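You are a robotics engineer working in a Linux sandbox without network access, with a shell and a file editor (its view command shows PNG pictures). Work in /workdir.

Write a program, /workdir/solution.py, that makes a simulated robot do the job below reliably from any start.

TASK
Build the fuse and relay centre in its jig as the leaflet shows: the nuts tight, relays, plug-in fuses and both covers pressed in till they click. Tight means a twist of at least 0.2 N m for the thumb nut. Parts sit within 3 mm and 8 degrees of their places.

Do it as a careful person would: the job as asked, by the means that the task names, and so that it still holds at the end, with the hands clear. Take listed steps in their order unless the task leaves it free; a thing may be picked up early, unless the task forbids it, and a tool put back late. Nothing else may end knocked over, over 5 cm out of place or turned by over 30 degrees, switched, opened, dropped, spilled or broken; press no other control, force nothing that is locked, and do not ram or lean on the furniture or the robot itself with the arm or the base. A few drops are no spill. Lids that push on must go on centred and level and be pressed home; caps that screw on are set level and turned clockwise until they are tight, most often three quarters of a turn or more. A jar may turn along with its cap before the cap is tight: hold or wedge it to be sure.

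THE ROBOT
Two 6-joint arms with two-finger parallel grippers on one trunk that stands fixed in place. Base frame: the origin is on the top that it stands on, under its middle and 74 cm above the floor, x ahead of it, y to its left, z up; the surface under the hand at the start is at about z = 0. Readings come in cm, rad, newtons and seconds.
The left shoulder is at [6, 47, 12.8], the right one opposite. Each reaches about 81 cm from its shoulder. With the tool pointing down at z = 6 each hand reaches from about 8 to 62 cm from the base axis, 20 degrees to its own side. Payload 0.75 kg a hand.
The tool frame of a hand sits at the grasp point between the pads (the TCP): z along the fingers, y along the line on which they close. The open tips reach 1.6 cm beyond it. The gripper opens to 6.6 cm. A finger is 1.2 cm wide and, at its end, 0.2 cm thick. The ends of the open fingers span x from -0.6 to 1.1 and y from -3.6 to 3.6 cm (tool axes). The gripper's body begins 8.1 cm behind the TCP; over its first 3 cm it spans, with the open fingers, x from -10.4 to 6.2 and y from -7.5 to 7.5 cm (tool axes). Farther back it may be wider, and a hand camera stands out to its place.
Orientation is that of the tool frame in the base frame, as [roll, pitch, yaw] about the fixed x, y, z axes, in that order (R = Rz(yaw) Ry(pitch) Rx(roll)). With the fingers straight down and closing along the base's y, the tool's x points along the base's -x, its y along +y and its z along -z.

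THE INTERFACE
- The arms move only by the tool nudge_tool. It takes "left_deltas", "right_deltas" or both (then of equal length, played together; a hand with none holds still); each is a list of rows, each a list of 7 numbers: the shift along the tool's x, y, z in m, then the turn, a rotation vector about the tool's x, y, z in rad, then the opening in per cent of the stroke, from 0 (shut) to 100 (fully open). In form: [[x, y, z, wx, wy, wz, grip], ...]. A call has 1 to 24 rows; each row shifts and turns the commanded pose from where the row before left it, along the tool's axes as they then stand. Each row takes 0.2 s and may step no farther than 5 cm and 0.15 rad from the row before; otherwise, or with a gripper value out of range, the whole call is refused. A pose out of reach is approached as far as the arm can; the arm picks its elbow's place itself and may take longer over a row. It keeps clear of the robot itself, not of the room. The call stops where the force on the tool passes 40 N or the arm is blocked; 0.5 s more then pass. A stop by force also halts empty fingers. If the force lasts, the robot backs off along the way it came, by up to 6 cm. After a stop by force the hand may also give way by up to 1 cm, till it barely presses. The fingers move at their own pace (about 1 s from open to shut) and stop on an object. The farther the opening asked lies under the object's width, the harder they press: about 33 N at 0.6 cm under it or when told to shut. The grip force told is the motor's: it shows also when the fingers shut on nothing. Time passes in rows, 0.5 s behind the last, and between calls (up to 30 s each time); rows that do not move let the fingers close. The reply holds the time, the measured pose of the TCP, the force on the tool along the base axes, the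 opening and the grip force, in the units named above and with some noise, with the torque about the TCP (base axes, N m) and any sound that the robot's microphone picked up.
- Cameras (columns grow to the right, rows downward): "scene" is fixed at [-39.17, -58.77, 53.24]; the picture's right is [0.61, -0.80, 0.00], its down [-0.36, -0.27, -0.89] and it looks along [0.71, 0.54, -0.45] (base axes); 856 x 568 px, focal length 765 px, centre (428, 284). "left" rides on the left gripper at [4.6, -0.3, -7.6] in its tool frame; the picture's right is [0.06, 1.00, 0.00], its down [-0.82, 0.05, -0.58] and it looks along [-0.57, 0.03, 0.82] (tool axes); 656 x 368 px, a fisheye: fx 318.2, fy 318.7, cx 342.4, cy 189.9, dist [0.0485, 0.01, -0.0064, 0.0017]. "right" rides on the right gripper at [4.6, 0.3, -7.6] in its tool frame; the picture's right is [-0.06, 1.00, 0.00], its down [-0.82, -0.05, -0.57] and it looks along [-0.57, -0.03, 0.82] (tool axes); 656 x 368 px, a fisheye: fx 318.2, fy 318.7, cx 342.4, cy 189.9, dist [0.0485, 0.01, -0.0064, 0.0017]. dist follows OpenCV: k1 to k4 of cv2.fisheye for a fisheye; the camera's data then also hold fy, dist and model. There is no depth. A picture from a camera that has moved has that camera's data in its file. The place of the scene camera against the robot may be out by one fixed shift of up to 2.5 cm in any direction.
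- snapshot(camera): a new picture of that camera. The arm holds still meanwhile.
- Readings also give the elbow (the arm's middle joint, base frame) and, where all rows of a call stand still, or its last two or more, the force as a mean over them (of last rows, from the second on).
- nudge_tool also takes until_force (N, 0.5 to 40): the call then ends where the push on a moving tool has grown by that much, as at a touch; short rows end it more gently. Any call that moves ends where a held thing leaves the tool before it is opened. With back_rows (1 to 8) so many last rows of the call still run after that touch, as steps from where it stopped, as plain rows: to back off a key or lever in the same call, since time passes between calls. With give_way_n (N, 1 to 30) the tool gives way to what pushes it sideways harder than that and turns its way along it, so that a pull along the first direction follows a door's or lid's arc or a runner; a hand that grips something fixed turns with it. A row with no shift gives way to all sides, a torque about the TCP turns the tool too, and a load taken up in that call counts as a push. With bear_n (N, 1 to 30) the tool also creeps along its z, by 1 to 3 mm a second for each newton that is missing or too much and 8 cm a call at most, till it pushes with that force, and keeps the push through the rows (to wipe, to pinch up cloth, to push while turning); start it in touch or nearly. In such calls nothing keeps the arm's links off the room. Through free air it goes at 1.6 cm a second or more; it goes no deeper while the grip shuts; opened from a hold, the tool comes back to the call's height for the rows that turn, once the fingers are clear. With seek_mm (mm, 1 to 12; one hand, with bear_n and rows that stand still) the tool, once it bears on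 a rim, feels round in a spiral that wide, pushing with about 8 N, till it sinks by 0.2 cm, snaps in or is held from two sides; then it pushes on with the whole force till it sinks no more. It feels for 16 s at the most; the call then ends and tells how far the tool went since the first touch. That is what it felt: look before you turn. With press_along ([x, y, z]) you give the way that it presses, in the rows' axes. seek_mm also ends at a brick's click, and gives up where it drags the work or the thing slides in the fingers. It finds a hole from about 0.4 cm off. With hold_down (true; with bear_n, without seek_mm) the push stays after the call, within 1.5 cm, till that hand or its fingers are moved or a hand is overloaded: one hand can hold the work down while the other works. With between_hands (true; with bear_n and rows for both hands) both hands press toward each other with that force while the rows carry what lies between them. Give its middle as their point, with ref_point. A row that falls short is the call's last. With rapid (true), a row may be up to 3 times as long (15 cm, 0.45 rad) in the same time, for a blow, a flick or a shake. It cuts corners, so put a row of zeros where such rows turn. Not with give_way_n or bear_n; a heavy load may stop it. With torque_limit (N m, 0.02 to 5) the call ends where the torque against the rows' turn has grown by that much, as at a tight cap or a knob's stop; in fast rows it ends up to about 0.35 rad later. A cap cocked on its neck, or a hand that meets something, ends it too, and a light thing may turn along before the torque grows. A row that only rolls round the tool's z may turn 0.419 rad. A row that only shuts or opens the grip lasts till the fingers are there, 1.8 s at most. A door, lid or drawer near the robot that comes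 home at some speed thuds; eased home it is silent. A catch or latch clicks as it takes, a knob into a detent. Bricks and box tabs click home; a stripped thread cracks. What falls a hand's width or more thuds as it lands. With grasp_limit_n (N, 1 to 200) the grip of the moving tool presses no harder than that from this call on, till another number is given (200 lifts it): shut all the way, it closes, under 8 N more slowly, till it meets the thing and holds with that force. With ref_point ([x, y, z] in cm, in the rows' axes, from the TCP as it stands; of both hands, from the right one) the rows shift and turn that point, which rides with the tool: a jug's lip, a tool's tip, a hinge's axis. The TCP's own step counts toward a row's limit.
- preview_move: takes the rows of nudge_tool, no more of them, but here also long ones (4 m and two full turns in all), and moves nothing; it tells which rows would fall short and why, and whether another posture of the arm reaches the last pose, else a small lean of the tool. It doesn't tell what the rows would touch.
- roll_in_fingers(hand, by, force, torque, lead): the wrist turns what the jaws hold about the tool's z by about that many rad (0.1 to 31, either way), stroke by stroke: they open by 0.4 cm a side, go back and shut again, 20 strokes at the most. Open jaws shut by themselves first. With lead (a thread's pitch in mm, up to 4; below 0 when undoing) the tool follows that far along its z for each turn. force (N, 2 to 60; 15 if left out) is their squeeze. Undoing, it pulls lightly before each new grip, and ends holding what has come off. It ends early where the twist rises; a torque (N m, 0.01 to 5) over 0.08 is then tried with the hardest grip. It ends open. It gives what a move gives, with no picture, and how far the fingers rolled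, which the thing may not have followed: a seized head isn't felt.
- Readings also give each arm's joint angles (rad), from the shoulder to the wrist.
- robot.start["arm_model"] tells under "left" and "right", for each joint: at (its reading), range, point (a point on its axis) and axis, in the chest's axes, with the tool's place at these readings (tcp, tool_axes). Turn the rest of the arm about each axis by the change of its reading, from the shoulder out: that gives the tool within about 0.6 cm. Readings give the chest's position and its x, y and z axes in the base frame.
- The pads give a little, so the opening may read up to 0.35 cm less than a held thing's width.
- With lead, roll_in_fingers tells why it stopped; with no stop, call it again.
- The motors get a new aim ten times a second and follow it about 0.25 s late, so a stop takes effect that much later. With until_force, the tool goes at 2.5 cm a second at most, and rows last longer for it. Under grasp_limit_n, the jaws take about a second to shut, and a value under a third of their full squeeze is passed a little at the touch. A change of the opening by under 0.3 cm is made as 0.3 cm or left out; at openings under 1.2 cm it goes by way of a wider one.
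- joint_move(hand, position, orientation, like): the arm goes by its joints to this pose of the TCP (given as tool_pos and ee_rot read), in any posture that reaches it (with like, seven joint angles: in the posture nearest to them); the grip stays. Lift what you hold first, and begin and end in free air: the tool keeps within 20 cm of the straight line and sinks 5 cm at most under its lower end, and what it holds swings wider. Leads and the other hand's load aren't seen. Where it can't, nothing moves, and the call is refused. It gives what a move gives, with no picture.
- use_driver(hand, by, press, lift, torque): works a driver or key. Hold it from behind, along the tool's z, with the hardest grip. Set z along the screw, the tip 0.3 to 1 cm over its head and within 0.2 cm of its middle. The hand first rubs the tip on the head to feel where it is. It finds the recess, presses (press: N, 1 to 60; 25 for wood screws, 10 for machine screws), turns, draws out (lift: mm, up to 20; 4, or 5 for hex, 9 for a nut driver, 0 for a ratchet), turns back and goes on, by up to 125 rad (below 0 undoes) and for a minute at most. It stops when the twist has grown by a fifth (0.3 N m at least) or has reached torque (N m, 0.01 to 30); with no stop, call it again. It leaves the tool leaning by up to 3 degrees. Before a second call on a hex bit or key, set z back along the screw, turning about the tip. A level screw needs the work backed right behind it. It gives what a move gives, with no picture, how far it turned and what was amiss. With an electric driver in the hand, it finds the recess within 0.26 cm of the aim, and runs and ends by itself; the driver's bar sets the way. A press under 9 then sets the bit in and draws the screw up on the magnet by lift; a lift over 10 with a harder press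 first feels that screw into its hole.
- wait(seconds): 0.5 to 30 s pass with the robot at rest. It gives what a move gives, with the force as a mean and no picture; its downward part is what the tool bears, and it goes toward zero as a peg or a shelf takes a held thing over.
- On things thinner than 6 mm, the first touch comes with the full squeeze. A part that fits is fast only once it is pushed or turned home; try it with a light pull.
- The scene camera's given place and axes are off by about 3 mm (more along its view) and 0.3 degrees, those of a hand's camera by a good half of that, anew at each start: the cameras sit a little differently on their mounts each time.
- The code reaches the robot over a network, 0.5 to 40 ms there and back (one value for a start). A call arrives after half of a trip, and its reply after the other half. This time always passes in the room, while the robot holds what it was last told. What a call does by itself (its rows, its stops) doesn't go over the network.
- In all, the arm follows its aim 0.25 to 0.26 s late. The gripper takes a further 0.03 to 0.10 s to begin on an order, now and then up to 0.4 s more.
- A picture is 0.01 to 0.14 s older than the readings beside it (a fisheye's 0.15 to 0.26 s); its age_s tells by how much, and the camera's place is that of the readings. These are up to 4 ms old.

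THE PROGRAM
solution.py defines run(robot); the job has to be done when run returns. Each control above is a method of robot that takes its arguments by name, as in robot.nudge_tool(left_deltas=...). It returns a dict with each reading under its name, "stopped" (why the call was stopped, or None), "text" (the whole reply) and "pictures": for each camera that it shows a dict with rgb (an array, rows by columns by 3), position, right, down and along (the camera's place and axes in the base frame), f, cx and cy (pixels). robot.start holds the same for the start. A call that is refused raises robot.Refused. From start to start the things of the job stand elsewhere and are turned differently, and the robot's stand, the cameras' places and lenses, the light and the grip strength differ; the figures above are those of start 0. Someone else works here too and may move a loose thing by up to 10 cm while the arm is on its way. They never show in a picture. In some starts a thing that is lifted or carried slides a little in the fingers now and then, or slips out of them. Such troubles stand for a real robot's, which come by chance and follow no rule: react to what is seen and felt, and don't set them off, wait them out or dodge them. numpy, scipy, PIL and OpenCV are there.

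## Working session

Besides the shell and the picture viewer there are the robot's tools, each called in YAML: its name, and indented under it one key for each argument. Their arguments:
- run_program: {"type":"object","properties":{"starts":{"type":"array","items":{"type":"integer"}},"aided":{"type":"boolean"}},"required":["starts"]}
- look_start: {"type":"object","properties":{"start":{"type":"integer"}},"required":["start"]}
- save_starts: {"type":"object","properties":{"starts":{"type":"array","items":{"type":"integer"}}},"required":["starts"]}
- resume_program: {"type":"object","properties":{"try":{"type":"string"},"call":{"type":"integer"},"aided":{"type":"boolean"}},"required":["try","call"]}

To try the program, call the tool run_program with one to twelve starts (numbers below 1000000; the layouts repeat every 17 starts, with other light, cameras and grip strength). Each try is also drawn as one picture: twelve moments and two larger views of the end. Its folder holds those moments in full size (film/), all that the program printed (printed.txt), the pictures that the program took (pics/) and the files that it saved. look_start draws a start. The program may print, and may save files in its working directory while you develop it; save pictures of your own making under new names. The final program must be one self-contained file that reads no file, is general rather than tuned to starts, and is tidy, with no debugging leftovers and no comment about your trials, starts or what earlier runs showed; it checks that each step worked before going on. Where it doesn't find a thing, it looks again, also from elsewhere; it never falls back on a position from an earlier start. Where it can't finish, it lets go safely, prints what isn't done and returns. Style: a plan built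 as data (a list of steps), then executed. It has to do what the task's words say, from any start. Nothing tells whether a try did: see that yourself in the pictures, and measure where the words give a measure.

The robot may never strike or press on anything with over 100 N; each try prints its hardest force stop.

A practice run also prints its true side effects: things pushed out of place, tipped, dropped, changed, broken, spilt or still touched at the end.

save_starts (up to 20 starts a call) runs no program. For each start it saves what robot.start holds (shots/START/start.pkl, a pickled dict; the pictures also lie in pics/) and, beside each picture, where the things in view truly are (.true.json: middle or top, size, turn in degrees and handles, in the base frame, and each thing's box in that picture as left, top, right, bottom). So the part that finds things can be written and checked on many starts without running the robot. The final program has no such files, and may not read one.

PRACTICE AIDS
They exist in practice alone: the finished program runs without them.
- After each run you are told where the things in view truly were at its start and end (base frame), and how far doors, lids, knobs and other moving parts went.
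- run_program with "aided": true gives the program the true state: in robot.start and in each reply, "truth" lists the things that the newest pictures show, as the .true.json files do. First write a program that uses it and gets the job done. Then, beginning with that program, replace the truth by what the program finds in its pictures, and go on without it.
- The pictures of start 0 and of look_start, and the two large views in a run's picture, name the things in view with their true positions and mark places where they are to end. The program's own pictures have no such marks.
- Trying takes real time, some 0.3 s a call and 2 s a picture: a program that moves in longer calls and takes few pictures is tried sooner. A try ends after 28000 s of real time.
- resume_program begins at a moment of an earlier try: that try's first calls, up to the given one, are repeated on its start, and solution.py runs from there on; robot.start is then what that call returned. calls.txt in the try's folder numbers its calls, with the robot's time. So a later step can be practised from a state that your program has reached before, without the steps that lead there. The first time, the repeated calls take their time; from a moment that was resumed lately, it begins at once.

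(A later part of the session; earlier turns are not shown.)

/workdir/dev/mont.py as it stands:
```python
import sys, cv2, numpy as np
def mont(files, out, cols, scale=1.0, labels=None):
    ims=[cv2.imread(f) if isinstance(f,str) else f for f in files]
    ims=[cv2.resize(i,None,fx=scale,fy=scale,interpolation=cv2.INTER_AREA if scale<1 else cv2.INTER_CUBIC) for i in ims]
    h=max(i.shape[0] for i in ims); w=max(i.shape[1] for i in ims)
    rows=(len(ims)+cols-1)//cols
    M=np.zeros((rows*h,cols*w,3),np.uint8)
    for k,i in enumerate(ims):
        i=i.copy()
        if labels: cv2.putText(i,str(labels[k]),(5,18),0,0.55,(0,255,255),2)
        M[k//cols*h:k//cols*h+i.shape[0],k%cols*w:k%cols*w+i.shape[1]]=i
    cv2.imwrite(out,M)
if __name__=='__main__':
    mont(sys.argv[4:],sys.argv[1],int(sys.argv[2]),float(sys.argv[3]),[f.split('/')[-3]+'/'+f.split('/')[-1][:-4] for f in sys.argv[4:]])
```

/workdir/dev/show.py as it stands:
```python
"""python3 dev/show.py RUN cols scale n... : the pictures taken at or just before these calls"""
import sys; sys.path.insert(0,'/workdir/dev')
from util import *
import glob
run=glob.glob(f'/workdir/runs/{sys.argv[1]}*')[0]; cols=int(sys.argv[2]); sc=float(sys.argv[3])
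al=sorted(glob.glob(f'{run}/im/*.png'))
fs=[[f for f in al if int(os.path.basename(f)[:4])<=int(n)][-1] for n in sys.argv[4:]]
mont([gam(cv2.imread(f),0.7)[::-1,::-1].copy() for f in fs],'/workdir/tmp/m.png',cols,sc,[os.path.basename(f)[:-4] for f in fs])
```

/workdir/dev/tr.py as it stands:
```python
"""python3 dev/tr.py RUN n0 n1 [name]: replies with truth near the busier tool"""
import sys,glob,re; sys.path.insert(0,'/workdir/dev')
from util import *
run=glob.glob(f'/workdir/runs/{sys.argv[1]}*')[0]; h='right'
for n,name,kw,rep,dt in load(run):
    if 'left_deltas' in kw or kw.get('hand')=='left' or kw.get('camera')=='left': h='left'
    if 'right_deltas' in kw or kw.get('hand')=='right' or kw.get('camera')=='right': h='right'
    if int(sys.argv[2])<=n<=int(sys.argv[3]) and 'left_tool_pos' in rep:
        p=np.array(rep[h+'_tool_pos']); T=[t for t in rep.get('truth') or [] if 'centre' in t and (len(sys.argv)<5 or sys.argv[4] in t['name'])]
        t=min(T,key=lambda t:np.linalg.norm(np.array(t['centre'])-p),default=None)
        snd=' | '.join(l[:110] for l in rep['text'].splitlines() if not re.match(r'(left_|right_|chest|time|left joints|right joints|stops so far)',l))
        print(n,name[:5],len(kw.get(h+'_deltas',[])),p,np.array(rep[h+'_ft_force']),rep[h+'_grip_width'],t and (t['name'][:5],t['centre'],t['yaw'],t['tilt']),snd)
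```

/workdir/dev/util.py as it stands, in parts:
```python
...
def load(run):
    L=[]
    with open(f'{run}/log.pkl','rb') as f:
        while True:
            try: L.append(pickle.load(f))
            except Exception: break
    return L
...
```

View /workdir/tmp/m.png

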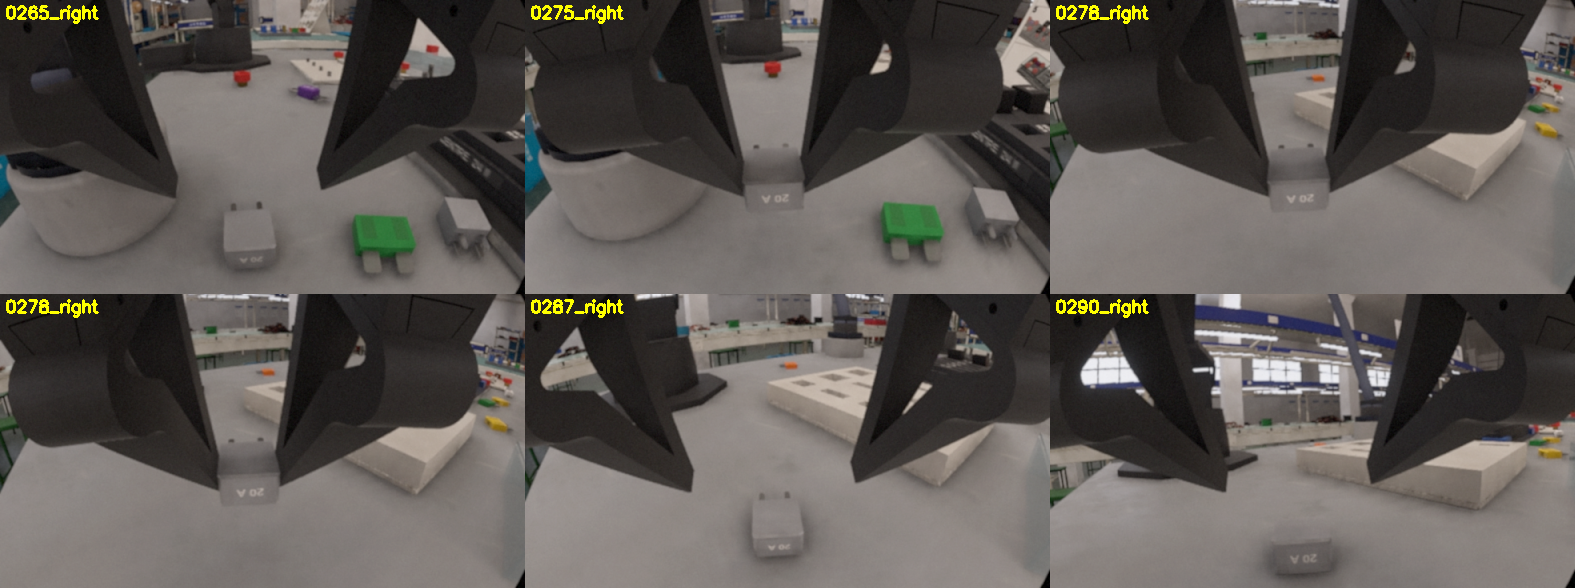

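```bash
cd /workdir; export OMP_NUM_THREADS=1; python3 dev/tr.py 030 145 171 power | cut -c1-190; python3 dev/tr.py 030 208 217 power | cut -c1-190; python3 dev/tr.py 030 248 257 micro | cut -c1-150; sed -n 1,296p src/30_shapes.py
```

```text
145 nudge 1 [32.67  2.5   5.33] [0.1 1.7 3.9] 2.68 ('power', [33.1, 3.2, 4.6], -90.0, 1) 
146 nudge 1 [32.71  2.5   5.27] [0.2 2.3 4.4] 2.68 ('power', [33.1, 3.2, 4.5], -90.0, 0) 
147 nudge 1 [32.74  2.54  5.26] [-0.2 -0.6  5.2] 2.68 ('power', [33.1, 3.2, 4.5], -90.0, 1) 
148 nudge 1 [32.75  2.55  5.22] [-0.4 -2.4  5.9] 2.68 ('power', [33.2, 3.2, 4.5], -90.0, 1) 
149 nudge 1 [32.76  2.56  5.12] [-3.6 -5.7  7.6] 2.68 ('power', [33.2, 3.2, 4.4], -90.0, 1) 
150 nudge 12 [32.62  2.54  4.82] [5.  8.1 6. ] 2.68 ('power', [33.1, 3.2, 4.1], -90.0, 1) the right tool went since the first touch: [-0.07, -0.06, -0.33]
151 nudge 1 [32.54  2.26  4.54] [2.4 3.9 5.4] 3.39 ('power', [33.1, 3.2, 4.1], -90.0, 1) 
152 nudge 2 [32.39  1.63  6.1 ] [ 0.1  0.2 -5.2] 3.4 ('power', [33.1, 3.2, 4.1], -90.0, 1) 
153 nudge 1 [32.44  1.66  6.35] [ 0.4 -0.4 -4. ] 6.6 ('power', [33.1, 3.2, 4.1], -90.0, 1) 
154 wait 0 [32.46  1.68  6.38] [-0.7  0.4 -4.9] 6.6 ('power', [33.1, 3.2, 4.1], -90.0, 1) 
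156 joint 0 [32.46  1.69  6.43] [0.5 1.2 0.1] 6.6 ('power', [33.1, 3.2, 4.1], -90.0, 1) 
157 nudge 21 [ 27.52 -52.47  24.39] [0.4 0.8 1.8] 6.6 ('power', [40.2, -13.2, 1.5], 21.0, 62) 
158 nudge 18 [33.81  3.24 10.58] [-5.2  8.4 -1. ] 0.0 ('power', [33.1, 3.2, 4.1], -90.0, 1) 
159 wait 0 [33.79  3.13 10.5 ] [-4.8  8.8 -1.6] 0.0 ('power', [33.1, 3.2, 4.1], -90.0, 1) 
161 nudge 1 [33.47  3.06  9.63] [ 1.1 -2.5  2.1] 0.0 ('power', [33.1, 3.2, 4.1], -90.0, 1) 
162 nudge 1 [33.33  3.02  8.66] [ 0.7 -2.6  2.9] 0.0 ('power', [33.1, 3.2, 4.1], -90.0, 1) 
163 nudge 1 [33.46  3.11  8.24] [ 0.6 -1.4  1.6] 0.0 ('power', [33.1, 3.2, 4.1], -90.0, 1) 
164 nudge 1 [33.33  2.96  7.69] [ 1.6 -2.7  3.4] 0.0 ('power', [33.1, 3.2, 4.1], -90.0, 1) 
165 nudge 1 [33.28  3.02  7.37] [ 2.2 -4.7 10.9] 0.0 ('power', [33.1, 3.1, 4.1], -90.0, 1) 
166 nudge 1 [33.3   2.99  7.37] [ 2.  -4.1 13.9] 0.0 ('power', [33.1, 3.1, 4.1], -90.0, 1) 
167 nudge 2 [33.31  3.03  7.36] [ 1.6 -3.1 18.4] 0.0 ('power', [33.1, 3.1, 4.1], -90.0, 0) 
168 nudge 2 [33.28  3.04  7.34] [ 1.6 -2.4 21. ] 0.0 ('power', [33.1, 3.1, 4.1], -90.0, 1) 
169 nudge 2 [33.15  3.03  7.01] [-0.5 -0.2 20.2] 0.0 ('power', [33.0, 3.2, 3.8], -90.0, 3) 
170 nudge 2 [33.1   3.02  6.94] [ 0.  -1.2 26.5] 0.0 ('power', [33.0, 3.1, 3.7], -90.0, 5) heard: snap
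171 nudge 2 [33.09  3.    6.93] [-3.5  5.3  2.3] 0.0 ('power', [33.0, 3.1, 3.7], -90.0, 5) 
208 nudge 1 [27.65  2.25  5.56] [2.1 5.  4.1] 2.68 ('power', [27.9, 3.2, 4.5], -90.0, 1) 
209 nudge 1 [27.64  2.24  5.54] [0.4 0.2 6.3] 2.68 ('power', [27.9, 3.2, 4.5], -90.0, 1) 
210 nudge 1 [27.64  2.29  5.5 ] [ 0.5 -1.9  6.4] 2.68 ('power', [27.9, 3.2, 4.5], -90.0, 1) 
211 nudge 1 [27.63  2.3   5.43] [-0.2 -5.1  9.4] 2.68 ('power', [27.9, 3.2, 4.4], -90.0, 1) 
212 nudge 12 [27.48  2.39  5.14] [ 4.5 -6.5 11.9] 2.68 ('power', [27.9, 3.3, 4.1], -90.0, 1) the right tool went since the first touch: [-0.13, 0.05, -0.32]
213 nudge 1 [27.12  2.55  4.98] [4.9 0.6 4.5] 3.45 ('power', [27.8, 3.3, 4.1], -90.0, 1) 
214 nudge 2 [27.16  2.12  5.57] [ 3.2  0.4 -6.7] 3.46 ('power', [27.8, 3.2, 4.2], -90.0, 4) 
215 nudge 1 [26.66  2.37  6.19] [-0.3  1.  -3.5] 6.55 ('power', [27.8, 3.2, 4.2], -90.0, 4) 
216 wait 0 [26.66  2.41  6.26] [ 0.7  1.2 -3.4] 6.55 ('power', [27.8, 3.2, 4.2], -90.0, 4) 
248 nudge 1 [10.76 -3.69  6.34] [-2.  -7.8 -0.4] 0.0 ('micro', [9.3, -3.5, 0.8], 91.0, 90) 
249 nudge 1 [10.84 -3.88  5.35] [0.3 2.  1.7] 0.0 ('micro', [9.3, -3.5, 0.8], 91.0, 90) 
250 nudge 1 [10.65 -3.95  4.4 ] [1.  2.4 3.2] 0.0 ('micro', [9.3, -3.5, 0.8], 91.0, 90) 
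251 nudge 1 [10.7  -4.02  3.93] [0.5 1.9 3.2] 0.0 ('micro', [9.3, -3.5, 0.8], 91.0, 90) 
252 nudge 1 [10.62 -4.    3.39] [0.3 3.1 3.3] 0.0 ('micro', [9.3, -3.5, 0.8], 91.0, 90) 
253 nudge 1 [10.57 -4.04  3.12] [ 1.7  3.2 15.2] 0.0 ('micro', [9.3, -3.5, 0.8], 54.0, 90) 
254 nudge 1 [10.57 -4.04  3.12] [ 0.4  1.1 20.5] 0.0 ('micro', [9.3, -3.5, 0.8], 49.0, 90) 
255 nudge 3 [10.64 -5.7   3.35] [1.3 6.5 6.6] 0.0 ('micro', [9.4, -4.3, 1.5], -89.0, 123) 
256 nudge 3 [10.63 -5.83  6.14] [-0.6 -1.6 -4.4] 0.0 ('micro', [9.4, -3.6, 0.8], 91.0, 90) 
257 nudge 2 [11.04 -5.99  6.44] [-2.1 -8.9 -1.2] 6.31 ('micro', [9.4, -3.6, 0.8], 91.0, 90) 
# ---------------------------------------------------------------- shapes

# How each paint shows at an outline: the mix of red, green and blue that is higher inside than outside.
PROBES = {
    "red": (1.0, -0.5, -0.5), "orange": (1.0, -0.1, -0.9), "copper": (1.3, -0.3, -1.0),
    "yellow": (0.5, 0.5, -1.0), "green": (-0.8, 1.2, -0.4), "blue": (-1.0, -0.1, 1.1),
    "purple": (0.4, -1.3, 0.9), "dark": (-0.5, -0.5, -0.5), "bright": (0.5, 0.5, 0.5),
    "tint": (-4.0, 1.7, 2.3), "plain": (0.0, 0.0, 0.0),
}


class Solid:
    """A convex prism over an outline that runs counterclockwise; its top may have another, parallel outline."""

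    def __init__(self, outline, bottom, top, paint="plain", weight=1.0, top_outline=None):
        self.sides = len(outline)
        self.corners = np.vstack([np.c_[outline, np.full(self.sides, bottom)],
                                  np.c_[outline if top_outline is None else top_outline, np.full(self.sides, top)]])
        self.paint, self.weight = paint, weight

    def moved(self, pose):
        other = copy.copy(self)
        other.corners = apply(pose, self.corners)
        return other

    def planes(self):
        """Outward normals and distances of the side faces, then of the bottom and the top."""
        low, high = self.corners[:self.sides], self.corners[self.sides:]
        normals = unit(np.cross(np.roll(low, -1, 0) - low, high - low))
        axis = unit(np.cross(low[1] - low[0], low[2] - low[1]))
        normals = np.vstack([normals, -axis, axis])
        return normals, np.sum(normals * np.vstack([low, low[0], high[0]]), 1)

    def edges(self):
        """Each edge's ends, the normals of its two faces, and whether it only shows as an outline."""
        normals, n = self.planes()[0], self.sides
        for i in range(n):
            j = (i + 1) % n
            yield self.corners[i], self.corners[j], normals[i], normals[n], False
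            yield self.corners[n + i], self.corners[n + j], normals[i], normals[n + 1], False
            yield self.corners[j], self.corners[n + j], normals[i], normals[j], normals[i] @ normals[j] > 0.8


def span(extent):
    """A range; a single number is a size about zero."""
    return (-extent / 2, extent / 2) if np.isscalar(extent) else sorted(extent)


def rectangle(x, y):
    (x0, x1), (y0, y1) = span(x), span(y)
    return np.array([(x0, y0), (x1, y0), (x1, y1), (x0, y1)], float)


def block(x, y, z, paint="plain", weight=1.0):
    return Solid(rectangle(x, y), *span(z), paint, weight)


def circle(x, y, radius, count=20):
    turns = np.arange(count) * 2 * math.pi / count
    return np.c_[x + radius * np.cos(turns), y + radius * np.sin(turns)]


def disc(x, y, radius, z, paint="plain", weight=1.0, top_radius=None):
    return Solid(circle(x, y, radius), *z, paint, weight, circle(x, y, top_radius or radius))


def surface_points(solids, step):
    """Points along the edges of solids, about step apart."""
    corners = np.vstack([solid.corners for solid in solids if solid.sides <= 6] + [np.zeros((0, 3))])
    points = np.vstack([np.linspace(a, b, int(norm(b - a) / step) + 2) for solid in solids for a, b, *_ in solid.edges()])
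    points = points[np.unique(np.round(points / (0.6 * step)), axis=0, return_index=True)[1]]
    return np.unique(np.round(np.vstack([corners, points]), 3), axis=0)


class Bodies:
    """Several solids, for asking what they hide and how far points are from them."""

    def __init__(self, solids=()):
        planes = [solid.planes() for solid in solids]
        self.normals = np.vstack([p[0] for p in planes] + [np.zeros((0, 3))])
        self.offsets = np.concatenate([p[1] for p in planes] + [np.zeros(0)])
        self.firsts = np.cumsum([0] + [len(p[1]) for p in planes])[:-1]

    def moved(self, pose, grow=0.0):
        other = copy.copy(self)
        other.normals = self.normals @ pose[:3, :3].T
        other.offsets = self.offsets + other.normals @ pose[:3, 3] + grow
        return other

    def distance(self, points):
        if not len(self.firsts):
            return np.full(len(points), 99.0)
        return np.maximum.reduceat(points @ self.normals.T - self.offsets, self.firsts, axis=1).min(1)

    def hide(self, points, eye):
        if not len(self.firsts) or not len(points):
            return np.zeros(len(points), bool)
        start = points @ self.normals.T - self.offsets + 0.015
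        fall = start - (self.normals @ eye - self.offsets + 0.015)
        crossing = start / np.where(np.abs(fall) < 1e-9, 1e-9, fall)
        enter = np.maximum.reduceat(np.where(fall >= 0, crossing, 0.0), self.firsts, axis=1)
        leave = np.minimum.reduceat(np.where(fall < 0, crossing, 1.0), self.firsts, axis=1)
        return (np.maximum(enter, 0.0) < leave).any(1)


class Shape:
    """A rigid thing as the cameras see it: solids, marks drawn on their faces, and printed labels.

    A mark is (outline, height, paint, facing); the paint tells how its inside differs from the face.
    A label is (x, y, z, half height, half width).
    """

    def __init__(self, solids, marks=(), labels=(), step=0.3):
        self.solids = list(solids)
        self.opaque = self.solids[0].paint != "tint"
        self.bodies = Bodies(self.solids)
        self.labels = np.array(labels, float).reshape(-1, 5)
        self.holes = [outline.mean(0) for outline, _, paint, _ in marks if paint == "dark" and len(outline) == 4]
        self.corners = np.vstack([solid.corners for solid in self.solids])
        self.low, self.high = self.corners.min(0), self.corners.max(0)
        self.radius = float(np.linalg.norm(self.corners, axis=1).max())
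        rows = []
        for solid in self.solids:
            if solid.weight > 0:
                rows += [(*edge, solid.corners.mean(0), solid.paint, solid.weight) for edge in solid.edges()]
        for outline, height, paint, facing in marks:
            ring = np.c_[outline, np.full(len(outline), height)]
            for a, b in zip(ring, np.roll(ring, -1, 0)):
                rows.append((a, b, facing * UP, -facing * UP, None, ring.mean(0), paint, 1.0))
        counts = [max(1, round(norm(row[1] - row[0]) / step)) for row in rows]
        shares = np.concatenate([(np.arange(n) + 0.5) / n for n in counts] + [np.zeros(0)])[:, None]

        def column(values):
            return np.repeat(np.array(values), counts, axis=0)

        if rows:
            starts, ends = column([row[0] for row in rows]), column([row[1] for row in rows])
            self.points = starts + (ends - starts) * shares
            self.tangents = unit(ends - starts)
            self.faces = column([row[2:4] for row in rows])
            self.is_mark = column([row[4] is None for row in rows])
            self.is_smooth = column([bool(row[4]) for row in rows])
            self.middles = column([row[5] for row in rows])
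            self.probes = column([PROBES[row[6]] for row in rows])
            lengths = column([min(1.0, norm(row[1] - row[0]) / step) for row in rows])
            self.weights = column([row[7] for row in rows]) * lengths

    def against_dark(self):
        """The shape as it shows in front of something dark, where its own dark outlines may be lighter or darker."""
        other = copy.copy(self)
        other.probes = self.probes * np.any(self.probes != PROBES["dark"], axis=1, keepdims=True)
        return other

    def seen_from(self, eye):
        """The edge points that show from a place in the shape's own frame, and which of them are outlines."""
        facing = np.einsum("nij,nj->ni", self.faces, unit(eye - self.points))
        outline = facing[:, 0] * facing[:, 1] < 0
        shown = np.where(self.is_mark, facing[:, 0] > 0.15, outline | ((facing.min(1) > 0.12) & ~self.is_smooth))
        index = np.flatnonzero(shown)
        index = index[~self.bodies.hide(self.points[index], eye)]
        return index, outline[index]


class Thing:
    """A shape at a place."""

    def __init__(self, shape, pose):
        self.shape, self.pose = shape, pose

    @property
    def bodies(self):
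        return self.shape.bodies.moved(self.pose)

    def near(self, point, distance):
        local = apply(inv(self.pose), point)
        return norm(local - np.clip(local, self.shape.low, self.shape.high)) < distance


def clearance(things, points, margins=0.0, most=3.0):
    """How much farther than their margins the points are from the things."""
    margins = np.broadcast_to(margins, len(points))
    low, high = points.min(0), points.max(0)
    for thing in things:
        middle = thing.pose[:3, 3]
        if norm(middle - np.clip(middle, low, high)) < thing.shape.radius + most + margins.max():
            local = (points - middle) @ thing.pose[:3, :3]
            near = np.maximum(thing.shape.low - local, local - thing.shape.high).max(1) < most + margins
            if near.any():
                most = min(most, float(np.min(thing.shape.bodies.distance(local[near]) - margins[near])))
    return most


# ---------------------------------------------------------------- fitting shapes to pictures

def trace_edges(view, shape, pose, reach, hiders=()):
    """Looks across each visible edge for the picture's own edge.

    Gives the points, the directions looked in, how many pixels off each edge was found, its weight
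    by the model and how clear it is (0 to 1).
    """
    eye = view.pose[:3, 3]
    index, outline = shape.seen_from(apply(inv(pose), eye))
    points = apply(pose, shape.points[index])
    pixels = view.project(points)
    keep = view.shows(pixels)
    for bodies in hiders:
        keep[keep] = ~bodies.hide(points[keep], eye)
    index, outline, points, pixels = index[keep], outline[keep], points[keep], pixels[keep]
    along = view.project(points + 0.05 * shape.tangents[index] @ pose[:3, :3].T) - pixels
    foreshortening = np.linalg.norm(along, axis=1) / 0.05 * np.linalg.norm(points - eye, axis=1) / view.focal[0]
    along = unit(along)
    across = np.c_[-along[:, 1], along[:, 0]]
    inward = view.project(points + 0.02 * (apply(pose, shape.middles[index]) - points)) - pixels
    across *= np.where(np.sum(across * inward, 1) > 0, 1.0, -1.0)[:, None]
    steps = np.arange(-reach - 1.5, reach + 1.6, 0.5)
    grid = (pixels[:, None, None] + steps[None, :, None, None] * across[:, None, None]
            + np.array([-1.5, 0.0, 1.5])[None, None, :, None] * along[:, None, None])
    profile = sample(view.image, grid).mean(2)
    slope = ndimage.gaussian_filter1d(profile, 1.5, axis=1, order=1, mode="nearest")[:, 2:-2] * 2
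    level = ndimage.uniform_filter1d(profile.mean(2), 7, axis=1, mode="nearest")[:, 2:-2]
    steps = steps[2:-2]
    probes = shape.probes[index] * outline[:, None]
    response = np.where(probes.any(1)[:, None], np.einsum("nsc,nc->ns", slope, probes), np.linalg.norm(slope, axis=2))
    peaks = (response[:, 1:-1] >= response[:, :-2]) & (response[:, 1:-1] > response[:, 2:])
    strength = np.clip(response / (0.07 * level + 2.5), 0, None)[:, 1:-1]
    clarity = strength ** 2 / (1 + strength ** 2) * peaks
    best = np.argmax(clarity * np.exp(-0.5 * (steps[1:-1] / reach) ** 2), axis=1)
    rows = np.arange(len(best))
    before, top, after = (response[rows, best + k] for k in range(3))
    offsets = steps[best + 1] + 0.25 * np.clip((before - after) / np.minimum(before - 2 * top + after, -1e-6), -1, 1)
    weights = shape.weights[index] * np.where(outline, 1.0, 0.4) * np.minimum(foreshortening, 1.0)
    return points, across, offsets, weights, clarity[rows, best]


def trace_labels(view, shape, pose, hiders=()):
    """The same for white labels on a dark face, by their centres of brightness."""
    points, across, offsets = [], [], []
    for x, y, z, half_x, half_y in shape.labels:
        middle = np.array([x, y, z])
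        window = level_grid((-half_x - 0.18, half_x + 0.181), (-half_y - 0.18, half_y + 0.181), 0.0, 0.06).reshape(-1, 3)
        window -= window.mean(0)
        probe = apply(pose, middle + window[::7])
        if not view.shows(view.project(probe)).all() or any(b.hide(probe, view.pose[:3, 3]).any() for b in hiders):
            continue
        found = middle.copy()
        for _ in range(3):
            values = sample(view.grey, view.project(apply(pose, found + window)))
            low, high = np.percentile(values, (15, 97))
            ink = np.clip(values - low - 0.25 * (high - low), 0, None) + 1e-6
            found = found + ink @ window / ink.sum()
        spread = np.sqrt(ink @ window[:, :2] ** 2 / ink.sum()) / (half_x, half_y)
        if high > 1.7 * low and norm(found - middle) < 0.4 and np.all((spread > 0.45) & (spread < 0.78)):
            points += [apply(pose, middle)] * 2
            across += [(1.0, 0.0), (0.0, 1.0)]
            offsets += list(view.project(apply(pose, found)) - view.project(points[-1]))
    count = len(offsets)
    return np.reshape(points, (-1, 3)), np.reshape(across, (-1, 2)), np.array(offsets), np.full(count, 6.0), np.ones(count)


class Fit:
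    """A fitted pose; score is the share of the visible edges found in place, seen is how much was visible."""

    def __init__(self, pose, score, seen, information):
        self.pose, self.score, self.seen, self.information = pose, score, seen, information


def fit_shape(views, shape, pose, frame, spread, reaches=(6, 4, 2.5, 2), hiders=(), start=None):
    """Moves a shape onto its edges in the pictures. It may leave pose by about spread along and about frame's axes."""
    stiffness = np.diag(1 / np.square(spread))
    back = inv(frame)
    current = pose if start is None else start
    score, seen, information = 0.0, 0.0, stiffness
    for reach in reaches:
        jacobians, found = [], []
        for view in views:
            traces = [trace_edges(view, shape, current, reach, hiders), trace_labels(view, shape, current, hiders)]
            points, across, *rest = (np.concatenate(part) for part in zip(*traces))
            pixels = view.project(points)
            slopes = np.stack([np.sum((view.project(points + 0.01 * axis) - pixels) * across, 1) / 0.01
                               for axis in frame[:3, :3].T], 1)
            jacobians.append(np.hstack([slopes, np.cross(apply(back, points), slopes)]))
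            found.append(rest)
        jacobian = np.vstack(jacobians)
        offsets, weights, clarity = (np.concatenate(part) for part in zip(*found))
        if len(offsets) < 6:
            return Fit(current, 0.0, 0.0, stiffness)
        gone = to_twist(back @ current @ inv(pose) @ frame)
        step = np.zeros(6)
        for width in np.linspace(reach, max(0.7, reach / 4), 5):
            trust = weights * clarity / (1 + ((offsets - jacobian @ step) / width) ** 2) ** 2 / max(1.0, reach / 2) ** 2
            information = jacobian.T @ (jacobian * trust[:, None])
            step = np.linalg.solve(information + stiffness, jacobian.T @ (trust * offsets) - stiffness @ gone)
        current = frame @ from_twist(step) @ back @ current
        seen = float(weights.sum())
        score = float(weights @ (clarity * np.exp(-0.5 * (offsets - jacobian @ step) ** 2)) / (seen + 1e-6))
    return Fit(current, score, seen, information)
```

```bash
cd /workdir; export OMP_NUM_THREADS=1; python3 - <<'EOF'
import sys; sys.path.insert(0,'/workdir/dev')
from util import *
for n,name,kw,rep,dt in load('/workdir/runs/030_start0'):
    if n in (171,172,176,222,228,230,232,233,234,235,240): print(n,[(t['centre'],t['yaw'],t['tilt']) for t in rep.get('truth',[]) if 'power' in t['name']])
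    if n==150: print(rep['text'])
for n,name,kw,rep,dt in load('/workdir/runs/027_start0'):
    if n in (286,335): print(rep['stopped'])
EOF
python3 dev/show.py 030 3 0.8 138 144 155 160 206 222
```

```text
time: 263.2
left_tool_pos: [27.43, 52.54, 24.36]
left_ee_rot: [3.075, -0.019, 3.105]
left_ft_force: [0.0, 0.5, -0.3]
left_mean force: [0.69, 0.14, 0.04]
left_ft_torque: [-0.02, -0.01, 0.0]
left_grip_width: 6.6
left_gripper_force: 0.1
left_joint angles: [-0.192, -0.452, 0.0, 1.96, -0.068, 1.637, -0.234]
left_elbow: [-1.61, 45.51, 42.39]
right_tool_pos: [32.62, 2.54, 4.82]
right_ee_rot: [3.103, -0.817, 1.66]
right_ft_force: [5.0, 8.1, 6.0]
right_mean force: [-0.2, -0.35, 8.28]
right_ft_torque: [0.22, 0.05, 0.13]
right_grip_width: 2.68
right_gripper_force: 29.7
right_joint angles: [0.911, 0.513, 0.0, 1.681, 1.117, 0.548, 1.532]
right_elbow: [18.19, -31.3, 36.01]
right joints allow a turn about the tool's z of: [1.396, -4.538]
the right tool went since the first touch: [-0.07, -0.06, -0.33]
chest position: [-0.0, 0.01, 12.79]
chest axes: [[1.0, 0.0, 0.0001], [0.0, 1.0, 0.0], [-0.0001, 0.0, 1.0]]
171 [([40.2, -13.2, 1.5], 21.0, 62), ([33.0, 3.1, 3.7], -90.0, 5)]
172 [([40.2, -13.2, 1.5], 21.0, 62), ([33.0, 3.1, 3.7], -90.0, 5)]
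176 [([40.2, -13.2, 1.5], 21.0, 62), ([33.0, 3.1, 3.7], -90.0, 5)]
222 [([27.8, 3.2, 4.2], -90.0, 4), ([33.0, 3.2, 3.7], -90.0, 4)]
228 [([27.8, 3.2, 4.2], -90.0, 3), ([33.0, 3.2, 3.7], -90.0, 5)]
230 [([27.9, 3.2, 4.1], -90.0, 1), ([33.0, 3.2, 3.7], -90.0, 5)]
232 [([27.8, 3.3, 3.9], -90.0, 2), ([33.0, 3.2, 3.7], -90.0, 5)]
233 [([27.8, 3.3, 3.7], -90.0, 3), ([33.0, 3.2, 3.7], -90.0, 5)]
234 [([27.8, 3.3, 3.7], -90.0, 3), ([33.0, 3.2, 3.7], -90.0, 5)]
235 [([27.8, 3.3, 3.7], -90.0, 3), ([33.0, 3.2, 3.7], -90.0, 4)]
240 [([27.8, 3.3, 3.7], -90.0, 3), ([33.0, 3.2, 3.7], -90.0, 4)]
stopped in row 12 (left hand): it sank and bears again, or is held from two sides; the commanded pose is now the measured one
stopped in row 6 (left hand): the torque grew by the amount asked; the commanded pose is now the measured one
```

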